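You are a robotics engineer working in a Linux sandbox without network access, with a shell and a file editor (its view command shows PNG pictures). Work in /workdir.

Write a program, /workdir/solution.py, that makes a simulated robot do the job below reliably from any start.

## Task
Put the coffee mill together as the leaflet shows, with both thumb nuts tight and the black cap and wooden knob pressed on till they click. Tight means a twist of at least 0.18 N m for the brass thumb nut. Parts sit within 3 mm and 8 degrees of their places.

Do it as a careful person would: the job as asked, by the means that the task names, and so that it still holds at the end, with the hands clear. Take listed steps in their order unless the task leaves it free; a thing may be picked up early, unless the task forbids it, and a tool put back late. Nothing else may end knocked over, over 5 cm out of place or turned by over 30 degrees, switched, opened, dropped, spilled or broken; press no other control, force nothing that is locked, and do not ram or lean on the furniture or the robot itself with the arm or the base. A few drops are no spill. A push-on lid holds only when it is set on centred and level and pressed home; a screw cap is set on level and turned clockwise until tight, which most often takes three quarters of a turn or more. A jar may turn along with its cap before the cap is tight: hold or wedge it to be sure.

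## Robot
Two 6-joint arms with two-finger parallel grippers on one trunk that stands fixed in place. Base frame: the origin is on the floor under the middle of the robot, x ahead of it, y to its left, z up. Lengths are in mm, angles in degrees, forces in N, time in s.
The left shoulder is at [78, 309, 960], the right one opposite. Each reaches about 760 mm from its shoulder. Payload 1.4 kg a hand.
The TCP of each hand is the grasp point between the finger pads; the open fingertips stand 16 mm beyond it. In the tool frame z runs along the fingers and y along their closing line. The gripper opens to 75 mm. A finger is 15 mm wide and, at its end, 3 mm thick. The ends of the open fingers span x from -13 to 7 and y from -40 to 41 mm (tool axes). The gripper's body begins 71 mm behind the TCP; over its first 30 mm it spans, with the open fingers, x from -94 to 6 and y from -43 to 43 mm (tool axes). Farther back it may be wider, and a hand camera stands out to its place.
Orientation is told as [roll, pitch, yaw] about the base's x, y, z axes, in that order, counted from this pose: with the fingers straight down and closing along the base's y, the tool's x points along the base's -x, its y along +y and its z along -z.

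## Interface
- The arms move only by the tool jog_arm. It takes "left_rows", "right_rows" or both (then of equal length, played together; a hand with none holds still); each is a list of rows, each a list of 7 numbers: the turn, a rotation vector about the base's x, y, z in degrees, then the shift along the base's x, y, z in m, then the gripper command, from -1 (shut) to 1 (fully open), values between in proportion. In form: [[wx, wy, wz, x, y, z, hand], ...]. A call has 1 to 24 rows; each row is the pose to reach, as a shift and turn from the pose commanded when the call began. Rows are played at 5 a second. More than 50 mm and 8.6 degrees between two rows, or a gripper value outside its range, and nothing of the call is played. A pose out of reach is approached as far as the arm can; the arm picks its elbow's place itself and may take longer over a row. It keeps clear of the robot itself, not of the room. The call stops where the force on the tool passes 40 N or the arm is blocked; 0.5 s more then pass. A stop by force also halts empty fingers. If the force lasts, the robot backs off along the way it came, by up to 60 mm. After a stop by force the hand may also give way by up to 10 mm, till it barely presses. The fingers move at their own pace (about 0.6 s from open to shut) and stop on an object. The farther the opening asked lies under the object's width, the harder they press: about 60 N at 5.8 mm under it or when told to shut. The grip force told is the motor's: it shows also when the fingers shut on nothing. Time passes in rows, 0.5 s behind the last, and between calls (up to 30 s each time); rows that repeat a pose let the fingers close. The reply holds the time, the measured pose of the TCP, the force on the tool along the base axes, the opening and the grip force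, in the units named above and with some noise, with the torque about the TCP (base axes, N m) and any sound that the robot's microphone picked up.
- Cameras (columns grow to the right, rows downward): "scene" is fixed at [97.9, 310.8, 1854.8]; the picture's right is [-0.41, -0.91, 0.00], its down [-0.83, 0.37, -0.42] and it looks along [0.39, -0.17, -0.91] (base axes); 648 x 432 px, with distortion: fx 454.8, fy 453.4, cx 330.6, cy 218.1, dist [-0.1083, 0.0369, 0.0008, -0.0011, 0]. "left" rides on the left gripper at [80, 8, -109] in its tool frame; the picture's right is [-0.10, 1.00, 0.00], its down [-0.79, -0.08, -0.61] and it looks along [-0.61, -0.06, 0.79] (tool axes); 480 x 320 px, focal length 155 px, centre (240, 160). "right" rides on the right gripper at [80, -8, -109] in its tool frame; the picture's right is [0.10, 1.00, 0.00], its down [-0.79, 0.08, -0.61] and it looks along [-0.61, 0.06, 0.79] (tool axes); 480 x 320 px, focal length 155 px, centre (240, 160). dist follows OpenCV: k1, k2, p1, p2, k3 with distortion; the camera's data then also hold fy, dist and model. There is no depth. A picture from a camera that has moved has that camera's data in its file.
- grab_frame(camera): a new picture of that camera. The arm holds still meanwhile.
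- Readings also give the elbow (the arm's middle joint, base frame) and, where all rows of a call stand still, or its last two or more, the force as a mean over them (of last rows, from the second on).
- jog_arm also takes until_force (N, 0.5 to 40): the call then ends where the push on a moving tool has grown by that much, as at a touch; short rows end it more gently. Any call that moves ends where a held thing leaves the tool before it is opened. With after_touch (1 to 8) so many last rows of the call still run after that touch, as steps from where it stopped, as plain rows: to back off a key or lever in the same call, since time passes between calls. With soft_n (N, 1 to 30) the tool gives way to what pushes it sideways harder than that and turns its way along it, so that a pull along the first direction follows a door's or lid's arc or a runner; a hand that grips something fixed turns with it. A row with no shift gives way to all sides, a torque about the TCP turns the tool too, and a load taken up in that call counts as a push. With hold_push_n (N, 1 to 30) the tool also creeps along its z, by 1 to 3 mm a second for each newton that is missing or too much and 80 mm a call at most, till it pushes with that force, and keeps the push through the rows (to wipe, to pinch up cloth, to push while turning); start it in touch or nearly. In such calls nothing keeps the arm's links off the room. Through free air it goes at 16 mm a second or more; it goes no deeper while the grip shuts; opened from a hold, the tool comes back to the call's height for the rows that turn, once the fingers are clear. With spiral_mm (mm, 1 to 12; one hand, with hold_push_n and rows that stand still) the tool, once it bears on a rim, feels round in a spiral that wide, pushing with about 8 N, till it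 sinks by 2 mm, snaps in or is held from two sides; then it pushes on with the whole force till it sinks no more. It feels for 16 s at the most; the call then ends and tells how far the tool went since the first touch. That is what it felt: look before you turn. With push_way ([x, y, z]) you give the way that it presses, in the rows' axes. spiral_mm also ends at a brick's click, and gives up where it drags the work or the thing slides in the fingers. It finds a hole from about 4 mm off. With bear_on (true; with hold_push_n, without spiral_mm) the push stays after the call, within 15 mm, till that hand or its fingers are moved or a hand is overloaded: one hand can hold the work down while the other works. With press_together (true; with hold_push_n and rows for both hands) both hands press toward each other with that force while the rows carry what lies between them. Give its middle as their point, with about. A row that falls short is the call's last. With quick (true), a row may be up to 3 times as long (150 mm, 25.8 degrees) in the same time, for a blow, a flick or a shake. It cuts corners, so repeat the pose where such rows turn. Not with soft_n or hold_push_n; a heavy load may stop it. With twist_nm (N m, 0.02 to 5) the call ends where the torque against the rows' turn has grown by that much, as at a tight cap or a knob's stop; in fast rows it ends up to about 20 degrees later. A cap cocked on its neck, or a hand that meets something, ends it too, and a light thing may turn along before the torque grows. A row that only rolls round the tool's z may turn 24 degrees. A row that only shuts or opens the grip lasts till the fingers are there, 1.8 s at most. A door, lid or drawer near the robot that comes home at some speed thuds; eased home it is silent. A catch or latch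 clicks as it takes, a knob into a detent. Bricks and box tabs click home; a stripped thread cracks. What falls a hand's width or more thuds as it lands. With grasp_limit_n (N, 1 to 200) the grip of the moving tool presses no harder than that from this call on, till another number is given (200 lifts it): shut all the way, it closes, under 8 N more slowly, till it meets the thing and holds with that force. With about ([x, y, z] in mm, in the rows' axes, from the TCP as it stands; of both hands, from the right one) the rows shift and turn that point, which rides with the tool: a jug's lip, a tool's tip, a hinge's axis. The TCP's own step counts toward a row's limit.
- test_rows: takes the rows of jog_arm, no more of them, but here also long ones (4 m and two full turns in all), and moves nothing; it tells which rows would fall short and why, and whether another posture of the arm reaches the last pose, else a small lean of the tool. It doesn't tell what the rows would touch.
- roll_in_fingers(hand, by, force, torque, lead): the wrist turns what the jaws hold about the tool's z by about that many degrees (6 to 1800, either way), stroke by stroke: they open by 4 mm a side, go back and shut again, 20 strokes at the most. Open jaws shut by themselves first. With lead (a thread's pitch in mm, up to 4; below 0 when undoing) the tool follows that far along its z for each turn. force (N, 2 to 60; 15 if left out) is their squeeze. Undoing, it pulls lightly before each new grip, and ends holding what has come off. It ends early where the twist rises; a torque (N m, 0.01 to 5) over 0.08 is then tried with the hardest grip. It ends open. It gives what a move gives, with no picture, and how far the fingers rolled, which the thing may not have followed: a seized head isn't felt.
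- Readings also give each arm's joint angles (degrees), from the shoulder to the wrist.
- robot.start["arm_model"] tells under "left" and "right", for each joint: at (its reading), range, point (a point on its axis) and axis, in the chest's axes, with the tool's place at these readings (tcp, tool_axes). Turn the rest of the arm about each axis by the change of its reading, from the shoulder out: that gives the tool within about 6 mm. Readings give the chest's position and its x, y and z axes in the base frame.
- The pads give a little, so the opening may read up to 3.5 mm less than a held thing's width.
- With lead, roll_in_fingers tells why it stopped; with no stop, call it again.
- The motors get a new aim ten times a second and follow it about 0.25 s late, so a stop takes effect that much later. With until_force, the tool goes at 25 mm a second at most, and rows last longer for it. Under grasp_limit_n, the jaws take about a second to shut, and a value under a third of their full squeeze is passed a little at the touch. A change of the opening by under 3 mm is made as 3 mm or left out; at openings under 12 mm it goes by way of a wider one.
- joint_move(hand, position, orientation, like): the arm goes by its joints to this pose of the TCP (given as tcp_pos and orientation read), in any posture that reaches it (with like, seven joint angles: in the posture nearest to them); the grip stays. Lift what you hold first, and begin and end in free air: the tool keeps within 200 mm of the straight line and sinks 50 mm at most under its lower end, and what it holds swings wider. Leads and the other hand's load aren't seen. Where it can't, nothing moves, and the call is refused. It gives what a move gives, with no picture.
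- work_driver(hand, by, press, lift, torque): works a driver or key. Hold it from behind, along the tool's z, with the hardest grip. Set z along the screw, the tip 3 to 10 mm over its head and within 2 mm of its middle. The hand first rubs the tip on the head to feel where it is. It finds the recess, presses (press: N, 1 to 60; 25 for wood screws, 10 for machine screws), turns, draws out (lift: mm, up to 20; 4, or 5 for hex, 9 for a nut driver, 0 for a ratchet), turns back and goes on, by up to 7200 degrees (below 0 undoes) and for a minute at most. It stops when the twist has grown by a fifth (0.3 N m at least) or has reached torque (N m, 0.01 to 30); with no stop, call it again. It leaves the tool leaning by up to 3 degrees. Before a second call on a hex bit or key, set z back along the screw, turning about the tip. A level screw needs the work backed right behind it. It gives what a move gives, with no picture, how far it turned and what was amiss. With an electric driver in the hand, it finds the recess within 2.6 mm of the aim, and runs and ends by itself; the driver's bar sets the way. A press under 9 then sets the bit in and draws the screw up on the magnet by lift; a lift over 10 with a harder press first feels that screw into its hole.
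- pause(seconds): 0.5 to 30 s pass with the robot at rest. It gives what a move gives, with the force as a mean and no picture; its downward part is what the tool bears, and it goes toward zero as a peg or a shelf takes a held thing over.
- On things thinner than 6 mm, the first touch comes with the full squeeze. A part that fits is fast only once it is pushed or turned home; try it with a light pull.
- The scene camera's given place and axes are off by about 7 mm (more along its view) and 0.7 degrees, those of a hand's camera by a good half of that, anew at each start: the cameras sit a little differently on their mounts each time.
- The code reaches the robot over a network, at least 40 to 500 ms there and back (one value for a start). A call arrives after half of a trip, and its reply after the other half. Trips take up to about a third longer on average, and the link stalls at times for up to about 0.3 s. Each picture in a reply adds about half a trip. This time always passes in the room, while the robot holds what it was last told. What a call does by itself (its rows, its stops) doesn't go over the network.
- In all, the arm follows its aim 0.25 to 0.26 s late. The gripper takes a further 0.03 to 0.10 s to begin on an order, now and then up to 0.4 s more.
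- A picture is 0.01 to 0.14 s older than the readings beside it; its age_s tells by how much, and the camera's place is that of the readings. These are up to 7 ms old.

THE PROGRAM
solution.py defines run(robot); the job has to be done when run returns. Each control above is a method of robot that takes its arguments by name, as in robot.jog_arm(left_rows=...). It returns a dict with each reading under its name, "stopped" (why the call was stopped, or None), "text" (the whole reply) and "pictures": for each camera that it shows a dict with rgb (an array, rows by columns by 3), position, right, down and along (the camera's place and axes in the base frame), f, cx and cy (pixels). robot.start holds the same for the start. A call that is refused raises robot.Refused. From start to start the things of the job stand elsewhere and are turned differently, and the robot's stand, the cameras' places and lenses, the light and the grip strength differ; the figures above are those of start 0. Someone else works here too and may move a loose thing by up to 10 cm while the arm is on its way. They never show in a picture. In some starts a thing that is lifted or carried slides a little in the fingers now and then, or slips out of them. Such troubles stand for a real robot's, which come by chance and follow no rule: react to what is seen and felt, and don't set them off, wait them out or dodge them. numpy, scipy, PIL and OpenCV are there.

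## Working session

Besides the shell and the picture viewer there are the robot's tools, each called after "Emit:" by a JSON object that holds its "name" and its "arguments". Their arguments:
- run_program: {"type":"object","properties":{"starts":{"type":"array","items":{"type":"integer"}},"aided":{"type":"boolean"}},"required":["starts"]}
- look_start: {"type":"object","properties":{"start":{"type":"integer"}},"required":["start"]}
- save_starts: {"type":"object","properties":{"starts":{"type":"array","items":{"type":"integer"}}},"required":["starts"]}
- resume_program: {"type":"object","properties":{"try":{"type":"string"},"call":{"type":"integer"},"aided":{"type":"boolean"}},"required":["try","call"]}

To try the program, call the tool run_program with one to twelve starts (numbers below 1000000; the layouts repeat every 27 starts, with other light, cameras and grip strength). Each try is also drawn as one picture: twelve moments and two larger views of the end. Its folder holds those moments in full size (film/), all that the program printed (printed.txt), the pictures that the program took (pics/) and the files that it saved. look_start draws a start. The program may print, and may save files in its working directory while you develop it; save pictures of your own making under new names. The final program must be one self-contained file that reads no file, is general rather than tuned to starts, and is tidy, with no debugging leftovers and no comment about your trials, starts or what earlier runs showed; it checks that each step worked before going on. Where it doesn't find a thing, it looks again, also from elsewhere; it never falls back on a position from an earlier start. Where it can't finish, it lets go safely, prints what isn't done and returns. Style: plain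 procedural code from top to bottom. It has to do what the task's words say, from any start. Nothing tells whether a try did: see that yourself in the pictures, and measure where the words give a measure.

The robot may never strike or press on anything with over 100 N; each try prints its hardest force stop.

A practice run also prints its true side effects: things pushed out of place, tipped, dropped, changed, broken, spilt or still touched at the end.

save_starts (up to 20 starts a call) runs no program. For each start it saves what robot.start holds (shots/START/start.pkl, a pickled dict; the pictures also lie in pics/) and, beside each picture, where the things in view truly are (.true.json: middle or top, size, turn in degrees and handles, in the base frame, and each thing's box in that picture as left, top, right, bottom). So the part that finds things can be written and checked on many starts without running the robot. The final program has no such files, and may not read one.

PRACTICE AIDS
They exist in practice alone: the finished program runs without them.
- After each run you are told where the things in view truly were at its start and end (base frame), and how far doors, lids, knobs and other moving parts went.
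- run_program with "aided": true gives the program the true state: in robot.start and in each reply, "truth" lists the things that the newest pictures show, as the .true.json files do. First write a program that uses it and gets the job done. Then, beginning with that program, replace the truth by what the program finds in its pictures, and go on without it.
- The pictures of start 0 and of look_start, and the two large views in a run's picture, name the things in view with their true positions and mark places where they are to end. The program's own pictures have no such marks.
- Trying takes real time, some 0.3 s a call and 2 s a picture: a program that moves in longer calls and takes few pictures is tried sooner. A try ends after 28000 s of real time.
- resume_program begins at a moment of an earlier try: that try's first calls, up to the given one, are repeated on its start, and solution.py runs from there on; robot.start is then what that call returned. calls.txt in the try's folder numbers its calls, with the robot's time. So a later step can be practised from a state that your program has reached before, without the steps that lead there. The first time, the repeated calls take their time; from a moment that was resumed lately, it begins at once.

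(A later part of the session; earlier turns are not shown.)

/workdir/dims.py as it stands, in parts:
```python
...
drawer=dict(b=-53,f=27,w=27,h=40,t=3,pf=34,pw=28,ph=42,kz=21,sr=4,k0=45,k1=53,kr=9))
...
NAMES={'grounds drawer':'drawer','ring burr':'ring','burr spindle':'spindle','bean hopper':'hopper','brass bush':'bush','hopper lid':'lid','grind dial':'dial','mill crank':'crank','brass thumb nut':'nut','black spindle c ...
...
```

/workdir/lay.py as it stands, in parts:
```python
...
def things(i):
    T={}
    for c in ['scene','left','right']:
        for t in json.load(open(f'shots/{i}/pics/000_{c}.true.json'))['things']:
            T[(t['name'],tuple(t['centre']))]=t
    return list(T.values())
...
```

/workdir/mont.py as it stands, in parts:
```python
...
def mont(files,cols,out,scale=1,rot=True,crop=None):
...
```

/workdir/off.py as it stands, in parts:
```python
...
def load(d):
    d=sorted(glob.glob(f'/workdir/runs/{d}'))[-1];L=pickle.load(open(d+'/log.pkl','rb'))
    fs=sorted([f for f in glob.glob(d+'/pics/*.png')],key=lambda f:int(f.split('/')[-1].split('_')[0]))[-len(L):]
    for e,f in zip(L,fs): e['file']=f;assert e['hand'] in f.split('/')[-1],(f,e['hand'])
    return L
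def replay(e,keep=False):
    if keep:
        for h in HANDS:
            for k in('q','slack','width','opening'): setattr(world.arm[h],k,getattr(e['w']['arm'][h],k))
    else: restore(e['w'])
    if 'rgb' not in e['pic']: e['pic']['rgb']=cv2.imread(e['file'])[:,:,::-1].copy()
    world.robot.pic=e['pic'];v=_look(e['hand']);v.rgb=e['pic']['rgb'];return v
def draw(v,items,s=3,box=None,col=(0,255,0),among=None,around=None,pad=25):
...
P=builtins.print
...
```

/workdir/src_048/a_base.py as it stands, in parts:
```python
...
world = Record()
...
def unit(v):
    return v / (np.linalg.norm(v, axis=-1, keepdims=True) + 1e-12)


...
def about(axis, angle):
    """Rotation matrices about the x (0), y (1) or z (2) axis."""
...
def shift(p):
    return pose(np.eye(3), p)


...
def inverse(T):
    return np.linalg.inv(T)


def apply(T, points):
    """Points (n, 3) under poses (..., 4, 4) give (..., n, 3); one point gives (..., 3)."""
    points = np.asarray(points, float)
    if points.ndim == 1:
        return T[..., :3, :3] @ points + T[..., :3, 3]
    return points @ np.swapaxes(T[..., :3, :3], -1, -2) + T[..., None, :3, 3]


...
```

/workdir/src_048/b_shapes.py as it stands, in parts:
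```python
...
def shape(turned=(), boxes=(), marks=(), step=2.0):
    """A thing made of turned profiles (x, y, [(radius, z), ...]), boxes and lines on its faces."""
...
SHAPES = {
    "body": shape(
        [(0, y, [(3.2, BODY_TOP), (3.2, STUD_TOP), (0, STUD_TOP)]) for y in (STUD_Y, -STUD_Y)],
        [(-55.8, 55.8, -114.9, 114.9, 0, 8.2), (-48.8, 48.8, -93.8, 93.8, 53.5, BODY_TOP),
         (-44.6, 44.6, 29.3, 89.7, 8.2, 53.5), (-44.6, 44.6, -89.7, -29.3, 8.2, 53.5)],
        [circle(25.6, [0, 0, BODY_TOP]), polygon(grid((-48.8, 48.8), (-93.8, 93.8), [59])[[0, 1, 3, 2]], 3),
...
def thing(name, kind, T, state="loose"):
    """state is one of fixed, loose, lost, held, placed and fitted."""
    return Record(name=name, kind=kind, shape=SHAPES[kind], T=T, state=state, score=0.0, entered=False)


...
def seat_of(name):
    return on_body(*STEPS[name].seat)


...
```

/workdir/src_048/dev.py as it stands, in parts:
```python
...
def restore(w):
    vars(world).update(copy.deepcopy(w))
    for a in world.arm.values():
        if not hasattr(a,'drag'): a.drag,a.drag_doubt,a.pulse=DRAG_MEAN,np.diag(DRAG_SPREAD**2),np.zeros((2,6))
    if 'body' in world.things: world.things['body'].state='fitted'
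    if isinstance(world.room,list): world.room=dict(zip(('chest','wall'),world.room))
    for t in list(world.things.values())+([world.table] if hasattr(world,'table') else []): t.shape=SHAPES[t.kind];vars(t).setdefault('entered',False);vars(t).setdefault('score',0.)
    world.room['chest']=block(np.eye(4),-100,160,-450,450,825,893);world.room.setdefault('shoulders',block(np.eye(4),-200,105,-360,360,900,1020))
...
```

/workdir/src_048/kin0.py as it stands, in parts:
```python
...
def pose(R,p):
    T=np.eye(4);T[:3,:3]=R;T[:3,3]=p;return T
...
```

```bash
cd /workdir && cat > e11.py <<'EOF'
from off import *
for d in sorted(glob.glob('runs/04[68]_*')):
    d=d.split('/')[-1]
    try: L=load(d)
    except Exception as x: P(d,'fail',x);continue
    ks=[k for k,e in enumerate(L) if 'push_drawer' in e['by'] and 'items' in e]
    out=[]
    for k in ks[::2]:
        e=L[k];restore(e['w'])
        tr={t['name']:t for kk in (k,k+1) for t in L[kk]['truth'] or []}
        dr=[t for n,t in tr.items() if NAMES.get(n)=='drawer'];bo=[t for n,t in tr.items() if NAMES.get(n)=='body']
        if dr and bo:
            B=world.things['body'].T
            rel=(np.array(dr[0]['centre'])-np.array(bo[0]['centre']))@B[:3,:3]
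            out.append('%d: true %.1f fit %.1f'%(k,rel[0],apply(inverse(seat_of('drawer')),e['items'][0].T[:3,3])[0]))
        else: out.append('%d: ? %s'%(k,list(tr)[:20]))
    P(d,' | '.join(out))
EOF
python e11.py
```

```text
046_start11 71: ? ['grounds drawer', 'ring burr', 'burr spindle', 'bean hopper', 'brass bush', 'hopper lid', 'grind dial', 'mill crank', 'brass thumb nut', 'black spindle cap', 'wooden crank knob', 'leaflet'] | 73: ? ['grounds drawer', 'ring burr', 'burr spindle', 'bean hopper', 'brass bush', 'hopper lid', 'grind dial', 'mill crank', 'brass thumb nut', 'black spindle cap', 'wooden crank knob', 'leaflet']
046_start12 129: ? ['grounds drawer', 'ring burr', 'burr spindle', 'bean hopper', 'brass bush', 'hopper lid', 'grind dial', 'mill crank', 'brass thumb nut', 'black spindle cap', 'wooden crank knob', 'leaflet'] | 131: ? ['grounds drawer', 'ring burr', 'burr spindle', 'bean hopper', 'brass bush', 'hopper lid', 'grind dial', 'mill crank', 'brass thumb nut', 'black spindle cap', 'wooden crank knob', 'leaflet']
046_start19 96: ? ['grounds drawer', 'ring burr', 'burr spindle', 'bean hopper', 'brass bush', 'hopper lid', 'grind dial', 'mill crank', 'brass thumb nut', 'black spindle cap', 'wooden crank knob', 'leaflet'] | 98: ? ['grounds drawer', 'ring burr', 'burr spindle', 'bean hopper', 'brass bush', 'hopper lid', 'grind dial', 'mill crank', 'brass thumb nut', 'black spindle cap', 'wooden crank knob', 'leaflet']
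046_start22 
046_start7 78: ? ['grounds drawer', 'ring burr', 'burr spindle', 'bean hopper', 'brass bush', 'hopper lid', 'grind dial', 'mill crank', 'brass thumb nut', 'black spindle cap', 'wooden crank knob', 'leaflet'] | 80: ? ['grounds drawer', 'ring burr', 'burr spindle', 'bean hopper', 'brass bush', 'hopper lid', 'grind dial', 'mill crank', 'brass thumb nut', 'black spindle cap', 'wooden crank knob', 'leaflet']
046_start8 98: ? ['grounds drawer', 'ring burr', 'burr spindle', 'bean hopper', 'brass bush', 'hopper lid', 'grind dial', 'mill crank', 'brass thumb nut', 'black spindle cap', 'wooden crank knob', 'leaflet'] | 100: ? ['grounds drawer', 'ring burr', 'burr spindle', 'bean hopper', 'brass bush', 'hopper lid', 'grind dial', 'mill crank', 'brass thumb nut', 'black spindle cap', 'wooden crank knob', 'leaflet']
048_start26 54: ? ['grounds drawer', 'ring burr', 'burr spindle', 'bean hopper', 'brass bush', 'hopper lid', 'grind dial', 'mill crank', 'brass thumb nut', 'black spindle cap', 'wooden crank knob', 'leaflet', 'red tape gun'] | 56: ? ['grounds drawer', 'ring burr', 'burr spindle', 'bean hopper', 'brass bush', 'hopper lid', 'grind dial', 'mill crank', 'brass thumb nut', 'black spindle cap', 'wooden crank knob', 'leaflet', 'red tape gun'] | 58: ? ['grounds drawer', 'ring burr', 'burr spindle', 'bean hopper', 'brass bush', 'hopper lid', 'grind dial', 'mill crank', 'brass thumb nut', 'black spindle cap', 'wooden crank knob', 'leaflet', 'red tape gun'] | 60: ? ['grounds drawer', 'ring burr', 'burr spindle', 'bean hopper', 'brass bush', 'hopper lid', 'grind dial', 'mill crank', 'brass thumb nut', 'black spindle cap', 'wooden crank knob', 'leaflet', 'red tape gun'] | 62: ? ['grounds drawer', 'ring burr', 'burr spindle', 'bean hopper', 'brass bush', 'hopper lid', 'grind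 dial', 'mill crank', 'brass thumb nut', 'black spindle cap', 'wooden crank knob', 'leaflet', 'red tape gun'] | 66: ? ['grounds drawer', 'ring burr', 'burr spindle', 'bean hopper', 'brass bush', 'hopper lid', 'grind dial', 'mill crank', 'brass thumb nut', 'black spindle cap', 'wooden crank knob', 'leaflet'] | 68: ? ['grounds drawer', 'ring burr', 'burr spindle', 'bean hopper', 'brass bush', 'hopper lid', 'grind dial', 'mill crank', 'brass thumb nut', 'black spindle cap', 'wooden crank knob', 'leaflet'] | 70: ? ['grounds drawer', 'ring burr', 'burr spindle', 'bean hopper', 'brass bush', 'hopper lid', 'grind dial', 'mill crank', 'brass thumb nut', 'black spindle cap', 'wooden crank knob', 'leaflet']
048_start34 55: ? ['grounds drawer', 'ring burr', 'burr spindle', 'bean hopper', 'brass bush', 'hopper lid', 'grind dial', 'mill crank', 'brass thumb nut', 'black spindle cap', 'wooden crank knob', 'leaflet'] | 57: ? ['grounds drawer', 'ring burr', 'burr spindle', 'bean hopper', 'brass bush', 'hopper lid', 'grind dial', 'mill crank', 'brass thumb nut', 'black spindle cap', 'wooden crank knob', 'leaflet']
048_start41 70: ? ['grounds drawer', 'ring burr', 'burr spindle', 'bean hopper', 'brass bush', 'hopper lid', 'grind dial', 'mill crank', 'brass thumb nut', 'black spindle cap', 'wooden crank knob', 'leaflet'] | 72: ? ['grounds drawer', 'ring burr', 'burr spindle', 'bean hopper', 'brass bush', 'hopper lid', 'grind dial', 'mill crank', 'brass thumb nut', 'black spindle cap', 'wooden crank knob', 'leaflet']
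048_start49 56: ? ['grounds drawer', 'ring burr', 'burr spindle', 'bean hopper', 'brass bush', 'hopper lid', 'grind dial', 'mill crank', 'brass thumb nut', 'black spindle cap', 'wooden crank knob', 'leaflet'] | 58: ? ['grounds drawer', 'ring burr', 'burr spindle', 'bean hopper', 'brass bush', 'hopper lid', 'grind dial', 'mill crank', 'brass thumb nut', 'black spindle cap', 'wooden crank knob', 'leaflet']
048_start50 168: ? ['grounds drawer', 'ring burr', 'burr spindle', 'bean hopper', 'brass bush', 'hopper lid', 'grind dial', 'mill crank', 'brass thumb nut', 'black spindle cap', 'wooden crank knob', 'leaflet'] | 170: ? ['grounds drawer', 'ring burr', 'burr spindle', 'bean hopper', 'brass bush', 'hopper lid', 'grind dial', 'mill crank', 'brass thumb nut', 'black spindle cap', 'wooden crank knob', 'leaflet'] | 172: ? ['grounds drawer', 'ring burr', 'burr spindle', 'bean hopper', 'brass bush', 'hopper lid', 'grind dial', 'mill crank', 'brass thumb nut', 'black spindle cap', 'wooden crank knob', 'leaflet']
048_start55 122: ? ['grounds drawer', 'ring burr', 'burr spindle', 'bean hopper', 'brass bush', 'hopper lid', 'grind dial', 'mill crank', 'brass thumb nut', 'black spindle cap', 'wooden crank knob', 'leaflet'] | 124: ? ['grounds drawer', 'ring burr', 'burr spindle', 'bean hopper', 'brass bush', 'hopper lid', 'grind dial', 'mill crank', 'brass thumb nut', 'black spindle cap', 'wooden crank knob', 'leaflet']
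048_start56 135: ? ['grounds drawer', 'ring burr', 'bean hopper', 'brass bush', 'hopper lid', 'grind dial', 'mill crank', 'brass thumb nut', 'black spindle cap', 'wooden crank knob', 'leaflet'] | 137: ? ['grounds drawer', 'ring burr', 'bean hopper', 'brass bush', 'hopper lid', 'grind dial', 'mill crank', 'brass thumb nut', 'black spindle cap', 'wooden crank knob', 'leaflet']
048_start59 110: ? ['grounds drawer', 'ring burr', 'burr spindle', 'bean hopper', 'brass bush', 'hopper lid', 'grind dial', 'mill crank', 'brass thumb nut', 'black spindle cap', 'wooden crank knob', 'leaflet'] | 112: ? ['grounds drawer', 'ring burr', 'burr spindle', 'bean hopper', 'brass bush', 'hopper lid', 'grind dial', 'mill crank', 'brass thumb nut', 'black spindle cap', 'wooden crank knob', 'leaflet'] | 114: ? ['grounds drawer', 'ring burr', 'burr spindle', 'bean hopper', 'brass bush', 'hopper lid', 'grind dial', 'mill crank', 'brass thumb nut', 'black spindle cap', 'wooden crank knob', 'leaflet']
048_start63 128: ? ['grounds drawer', 'ring burr', 'burr spindle', 'bean hopper', 'brass bush', 'hopper lid', 'grind dial', 'mill crank', 'brass thumb nut', 'black spindle cap', 'wooden crank knob', 'leaflet'] | 130: ? ['grounds drawer', 'ring burr', 'burr spindle', 'bean hopper', 'brass bush', 'hopper lid', 'grind dial', 'mill crank', 'brass thumb nut', 'black spindle cap', 'wooden crank knob', 'leaflet']
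048_start67 142: ? ['grounds drawer', 'ring burr', 'burr spindle', 'bean hopper', 'hopper lid', 'grind dial', 'mill crank', 'brass thumb nut', 'black spindle cap', 'wooden crank knob', 'leaflet'] | 144: ? ['grounds drawer', 'ring burr', 'burr spindle', 'bean hopper', 'hopper lid', 'grind dial', 'mill crank', 'brass thumb nut', 'black spindle cap', 'wooden crank knob', 'leaflet']
```

```bash
cd /workdir && cat > e11.py <<'EOF'
from off import *
D=[]
for d in sorted(glob.glob('runs/04[4568]_*')):
    d=d.split('/')[-1]
    try: L=load(d)
    except Exception as x: continue
    ks=[k for k,e in enumerate(L) if 'push_drawer' in e['by'] and 'items' in e]
    hop=[t for e in L[-30:] for t in e['truth'] or [] if t['name']=='bean hopper' and abs(t['centre'][2]-841)<3]
    if not hop: continue
    hop=hop[-1];out=[]
    for k in ks[::2]:
        e=L[k];restore(e['w'])
        dr=[t for kk in (k,k+1) for t in L[kk]['truth'] or [] if t['name']=='grounds drawer']
        if not dr: continue
        B=world.things['body'].T
        rel=(np.array(dr[0]['centre'])-np.array(hop['centre']))@B[:3,:3]
        out.append('%d: %.1f/%.1f'%(k,rel[0],apply(inverse(seat_of('drawer')),e['items'][0].T[:3,3])[0]))
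        for kk in (k,k+1): replay(L[kk])
        D.append((d,k,L[k],L[k+1],rel[0]))
    P(d,' | '.join(out))
pickle.dump(D,open('v/drawer.pkl','wb'))
EOF
python e11.py
```

```text
044_start30 55: -70.0/-50.5 | 57: -17.0/0.6
044_start31 53: -64.0/-44.7 | 55: -16.0/1.1
044_start33 48: -63.2/-45.0 | 50: -16.0/1.1
044_start35 52: -64.0/-49.6 | 54: -16.9/1.0
044_start37 59: -66.0/-47.6
044_start42 56: -64.5/8.4
044_start44 55: -65.0/-47.0 | 57: -16.0/1.7 | 59: -46.0/-29.2 | 61: -16.0/1.1
044_start52 58: -66.2/-47.0 | 60: -16.1/2.1
048_start26 54: -65.0/-45.1 | 56: -28.0/-10.2 | 58: -17.0/-5.7 | 60: -18.0/-6.2 | 62: -18.0/-7.2 | 66: -18.0/-6.4 | 68: -17.0/-5.6 | 70: -17.0/1.5
048_start34 55: -64.0/-46.1 | 57: -16.0/-0.2
048_start41 70: -63.0/-44.5 | 72: -14.9/1.5
048_start49 56: -65.0/-47.4 | 58: -16.0/1.0
048_start50 168: -64.0/-44.9 | 170: -27.0/-10.3 | 172: -17.0/0.3
048_start55 122: -62.1/-43.3 | 124: -16.0/0.7
048_start56 135: -64.0/-45.0 | 137: -16.0/0.8
048_start59 110: -64.1/-43.8 | 112: -27.1/-9.0 | 114: -17.0/0.2
048_start63 128: -63.1/-44.5 | 130: -21.0/-0.0
048_start67 142: -63.3/-45.8 | 144: -15.1/1.1
```

```bash
cd /workdir && cat > e12.py <<'EOF'
from off import *
D=pickle.load(open('v/drawer.pkl','rb'));ims=[]
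for d,k,e0,e1,rel in D:
    if (d[-2:],k) in (('63',130),('26',58),('26',70),('59',112),('59',114),('42',56)):
        for e in (e0,e1):
            v=replay(e);v.T=e['T']
            it=thing('drawer','drawer',seat_of('drawer')@shift([rel+17,0,0]))
            m=draw(v,[],4,around=apply(it.T,[-50,0,20]),pad=50)[::-1,::-1].copy()
            cv2.putText(m,f"{d} {k} {rel:.0f}",(3,14),0,.5,(0,255,255));ims.append(m)
mont(ims,4,'v/a.png',rot=False)
EOF
python e12.py
```

```text
(no output)
```

View /workdir/v/a.png

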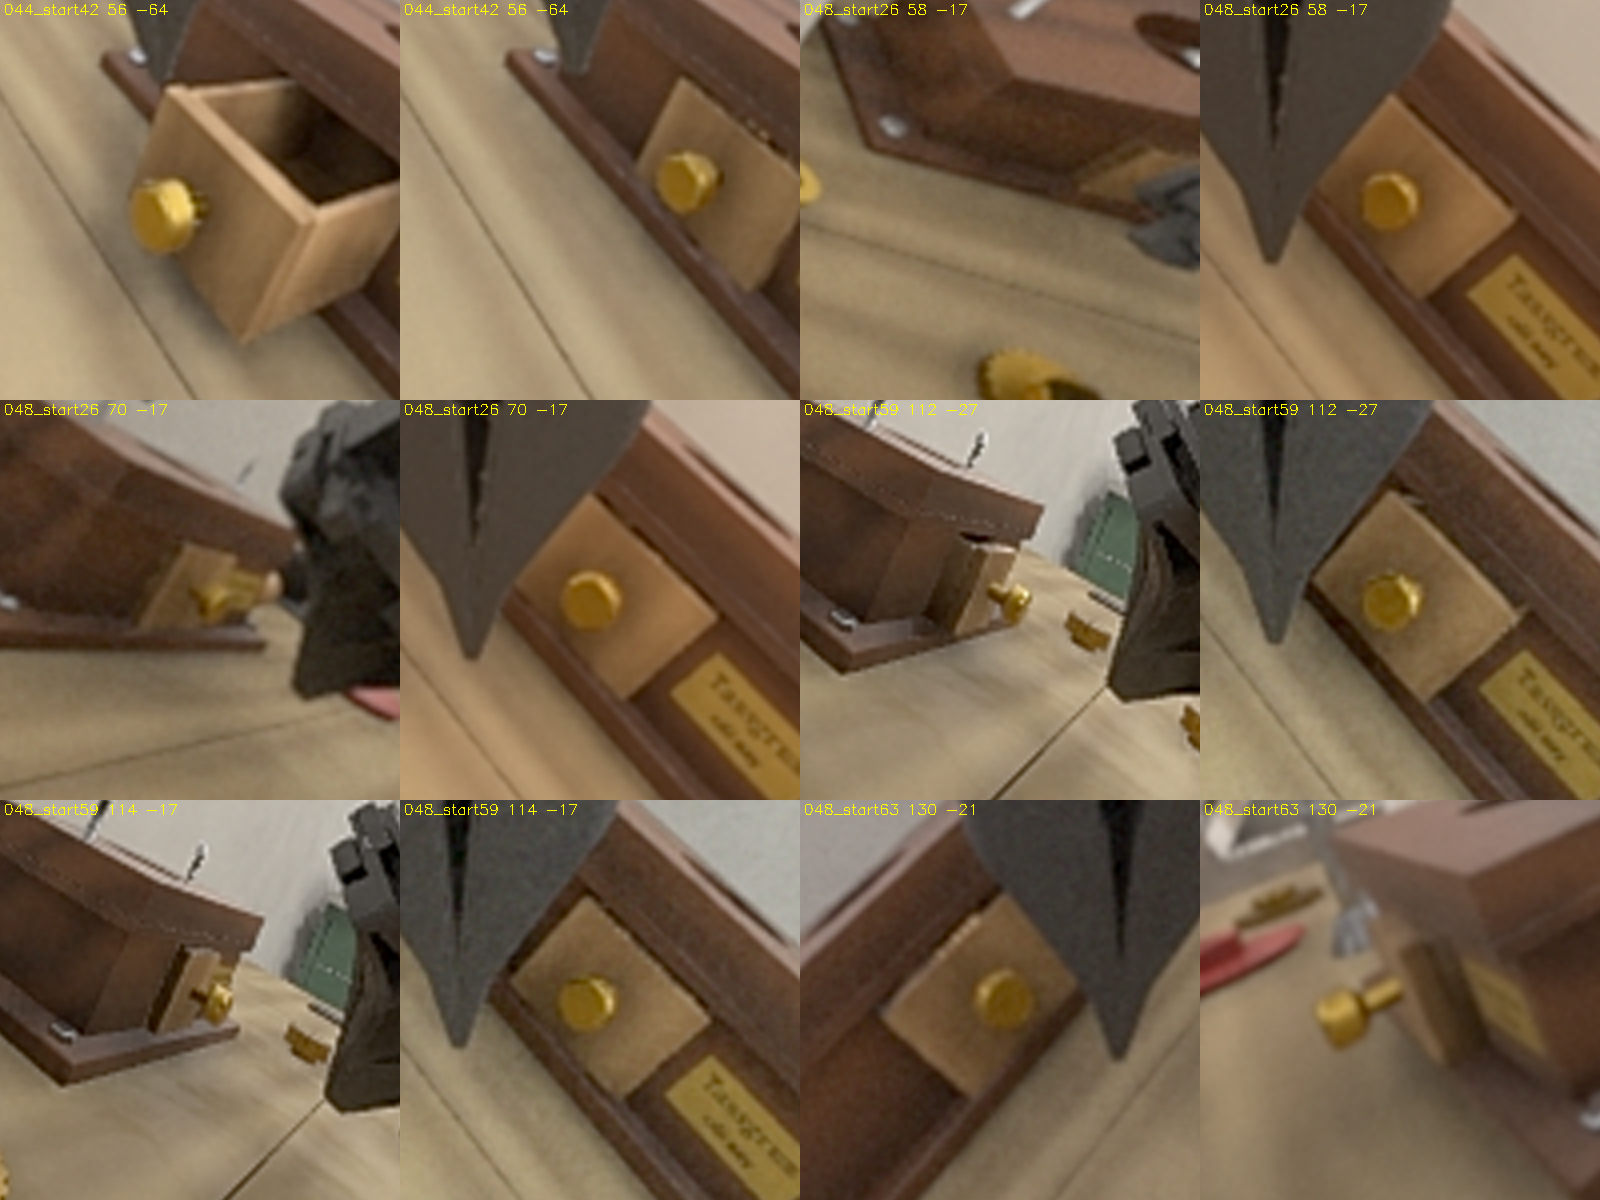

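```bash
cd /workdir && cat > e12.py <<'EOF'
from off import *
D=pickle.load(open('v/drawer.pkl','rb'));ims=[]
SHAPES['pull']=shape([(0,0,[(3.2,0),(3.2,11.1),(8.5,11.1),(8.5,18.1),(0,18.1)])])
for d,k,e0,e1,rel in D:
    if rel>-30 and not (d[-2:]=='26' and k in(60,62,68)):
        V=[]
        for e in (e0,e1):
            v=replay(e);v.T=e['T'];V.append(v)
        it=thing('drawer','drawer',seat_of('drawer')@shift([rel+17,0,0]))
        v=min(V,key=lambda v:abs(unit(v.T[:3,3]-apply(it.T,[-60,0,22]))@it.T[:3,0]))
        pu=thing('pull','pull',it.T@pose(about(1,-90),[-46.6,0,22]));world.things['drawer']=it
        m=draw(v,[pu],6,around=apply(it.T,[-50,0,20]),pad=25)[::-1,::-1].copy()
        cv2.putText(m,f"{d} {k} {rel:.0f}",(3,14),0,.5,(0,255,255));ims.append(m)
mont(ims,5,'v/a.png',rot=False)
EOF
python e12.py; grep -n "def watch" -A32 src/*.py | cut -d- -f3- | head -60; grep -n "def bear_down" -A22 src/*.py | cut -d- -f3-
```

```text
src/h_handle.py:50:def watch(hand, point, eye, move=np.zeros(3), steepest=45):
    """Bring a camera to see a point and the mill, across the sight from eye and clear of the other hand's move."""
    arm, n = world.arm[hand], 8000
    if not arm.load:
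        set_fingers(hand, 75)
    view, mount = look(hand), camera_mount(hand, arm.cal)
    azimuth, elevation, distance, skew, tilt, roll = chance.uniform(
        (-180, 8, 120, -45, 45 - steepest, -40), (180, steepest, 360, 45, 75, 40), (n, 6)).T
    rays = (about(2, azimuth) @ about(1, elevation))[:, :, 0]
    T = pose(pointing(azimuth + skew, tilt) @ about(2, roll), point - distance[:, None] * rays) @ shift(-mount[:3, 3])
    corners = apply(world.things["body"].T, grid((-49, 49), (-94, 94), (8, BODY_TOP)))
    local = apply(inverse(T @ mount), np.vstack([point + grid(*[(-22, 22)] * 3), corners]))
    free = sample(view.mask, project(Record(**{**vars(view), "T": np.eye(4)}), local)) == 0
    across = np.abs(np.sin(np.radians(azimuth - heading(point - eye))))
    merit = (0.2 + across) * (0.3 + free[:, 8:].mean(1)) / np.sqrt(distance * np.abs(local[:, :8, 2].mean(1)))
    merit *= free[:, :8].all(1) & (joint_room(hand, T) > 5) & ~hidden_by(world.things["body"], point - 120 * rays, point)
    for k in np.argsort(-merit)[:np.count_nonzero(merit)]:
        if clearance(hand, shift(np.linspace(-30 * UP, -move, 5)) @ T[k], 75, arm.load).min() > 15:
            path = route(hand, T[k])
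            if path is not None:
                print("   watch", np.r_[azimuth[k], heading(point - eye), elevation[k], distance[k], skew[k], tilt[k]])  #D
                go_along(hand, path)
                return True
    return False


def look_on(holder, point, move):
    """Bring the other hand's camera to watch the holder's move."""
    watch(OTHER[holder], point, apply(tool(holder), world.arm[holder].mount[:3, 3]), move)


def examine(part, span):
    """Look at a part that fell or was pushed from close by and from several sides, and find how it lies now."""
src/h_handle.py:404:def bear_down(hand, point):
    """Press a point of the tool down harder and harder, partly going along as things give, till there is a sound."""
    arm, start, heard = world.arm[hand], tool(hand), world.heard
    for force in range(5, 33, 3):
        plumb = motor_angles(hand, raised(start, tool(hand)[2, 3] - start[2, 3]))
        try:
            play(hand, [command_for(hand, (arm.q + plumb) / 2) + strain(hand, arm.q, -force * UP, point)] * 5)
        except Trouble:
            break
        print("   bear", force, difference(tool(hand) @ shift(point), start @ shift(point)), world.reply[hand + "_wrist_force"])  #D
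        if world.heard != heard or np.linalg.norm(difference(tool(hand), start)[3:]) > 45:
            break
    for share in (0.6, 0.4, 0):
        play(hand, np.linspace(arm.command, share * arm.command + (1 - share) * at_rest(hand), 4))
    print("  borne", force, world.heard)  #D


def easiest_path(paths, opening, ignore=()):
    """The hand, and the one of the paths along which it passes most easily."""
    merit = np.array([ease(hand, paths, opening, ignore) for hand in HANDS])
    k, best = np.unravel_index(merit.argmax(), merit.shape)
    print("   path", HANDS[k], merit.max(), joints(HANDS[k], paths[best, 0]))  #D
    if merit.max() <= 0:Traceback (most recent call last):
  File "/workdir/e12.py", line 8, in <module>
    v=replay(e);v.T=e['T'];V.append(v)
                    ~^^^^^
KeyError: 'T'
```

View /workdir/v/a.png

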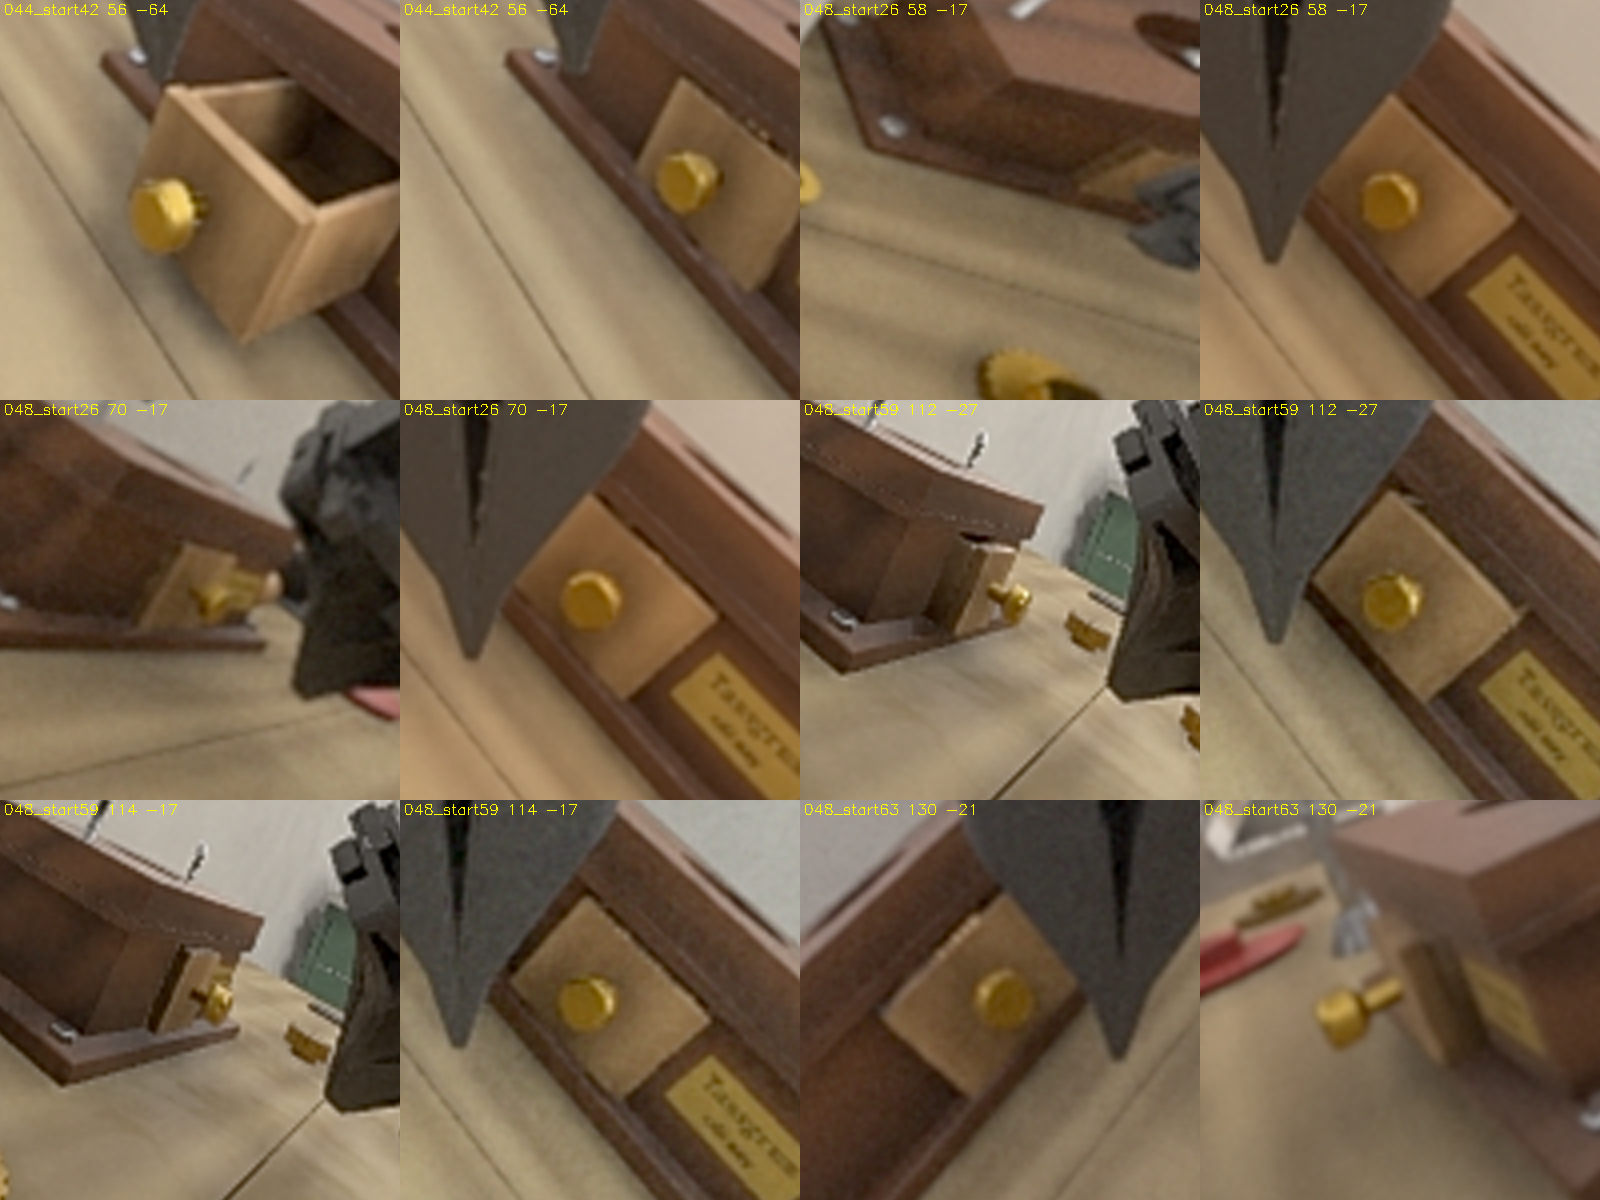

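```bash
cd /workdir && sed -i "s/runs\/04\[4568\]_/runs\/04[568]_/; s/    if not hop: continue/    if not hop: hop=[dict(centre=np.array(t['centre'])+[16.5,0,0]) for e in L[-2:] for t in e['truth'] or [] if t['name']=='grounds drawer']\n    if not hop: continue/" e11.py && python e11.py | head -12 && python e12.py
```

```text
Traceback (most recent call last):
  File "/workdir/e11.py", line 14, in <module>
    dr=[t for kk in (k,k+1) for t in L[kk]['truth'] or [] if t['name']=='grounds drawer']
                                     ~^^^^
IndexError: list index out of range
Traceback (most recent call last):
  File "/workdir/e12.py", line 8, in <module>
    v=replay(e);v.T=e['T'];V.append(v)
                    ~^^^^^
KeyError: 'T'
```

View /workdir/v/a.png

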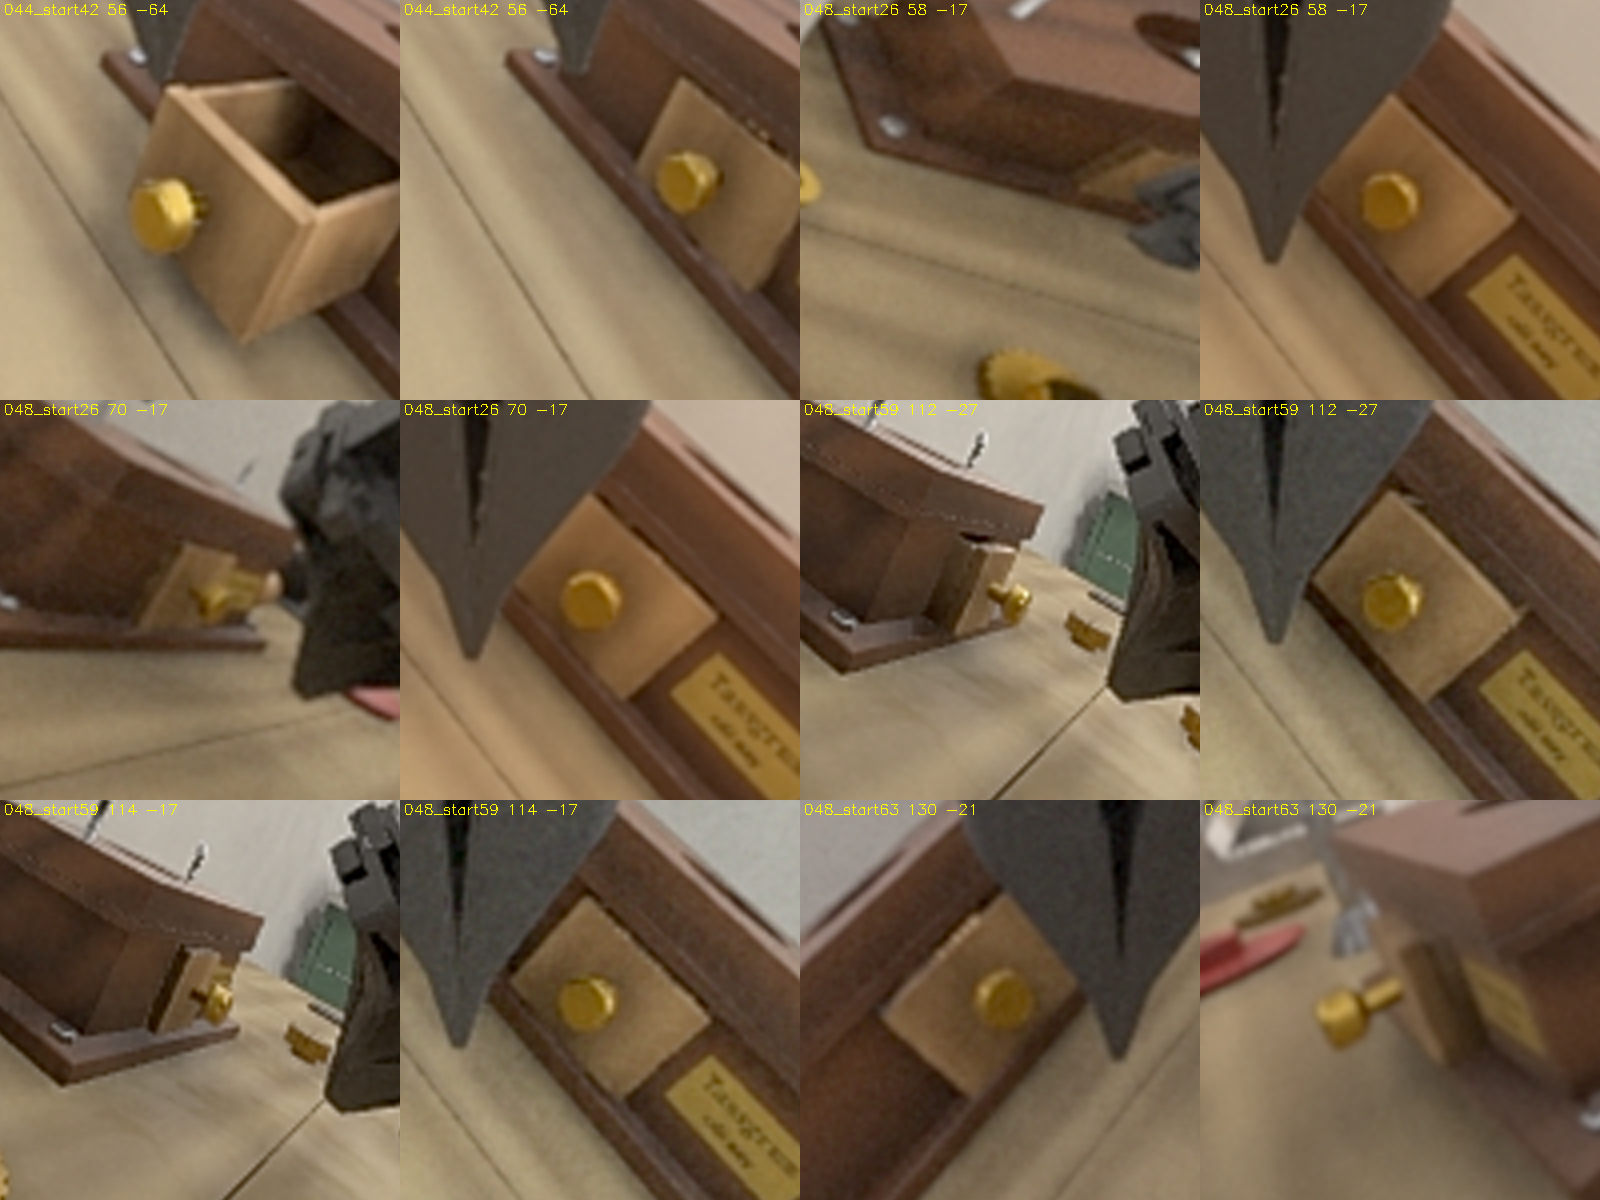

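```bash
cd /workdir && sed -i "s/runs\/04\[568\]_/runs\/04[68]_/" e11.py && python e11.py | head -7 && python e12.py && echo ok
```

```text
046_start11 71: -63.6/-45.1 | 73: -16.5/0.9
046_start12 129: -64.5/-45.4 | 131: -16.5/0.8
046_start19 96: -64.7/-46.5 | 98: -16.4/1.0
046_start22 
046_start7 78: -65.5/-47.1 | 80: -16.5/0.8
046_start8 98: -66.6/-47.1 | 100: -16.4/1.5
048_start26 54: -65.0/-45.1 | 56: -28.0/-10.2 | 58: -17.0/-5.7 | 60: -18.0/-6.2 | 62: -18.0/-7.2 | 66: -18.0/-6.4 | 68: -17.0/-5.6 | 70: -17.0/1.5
ok
```

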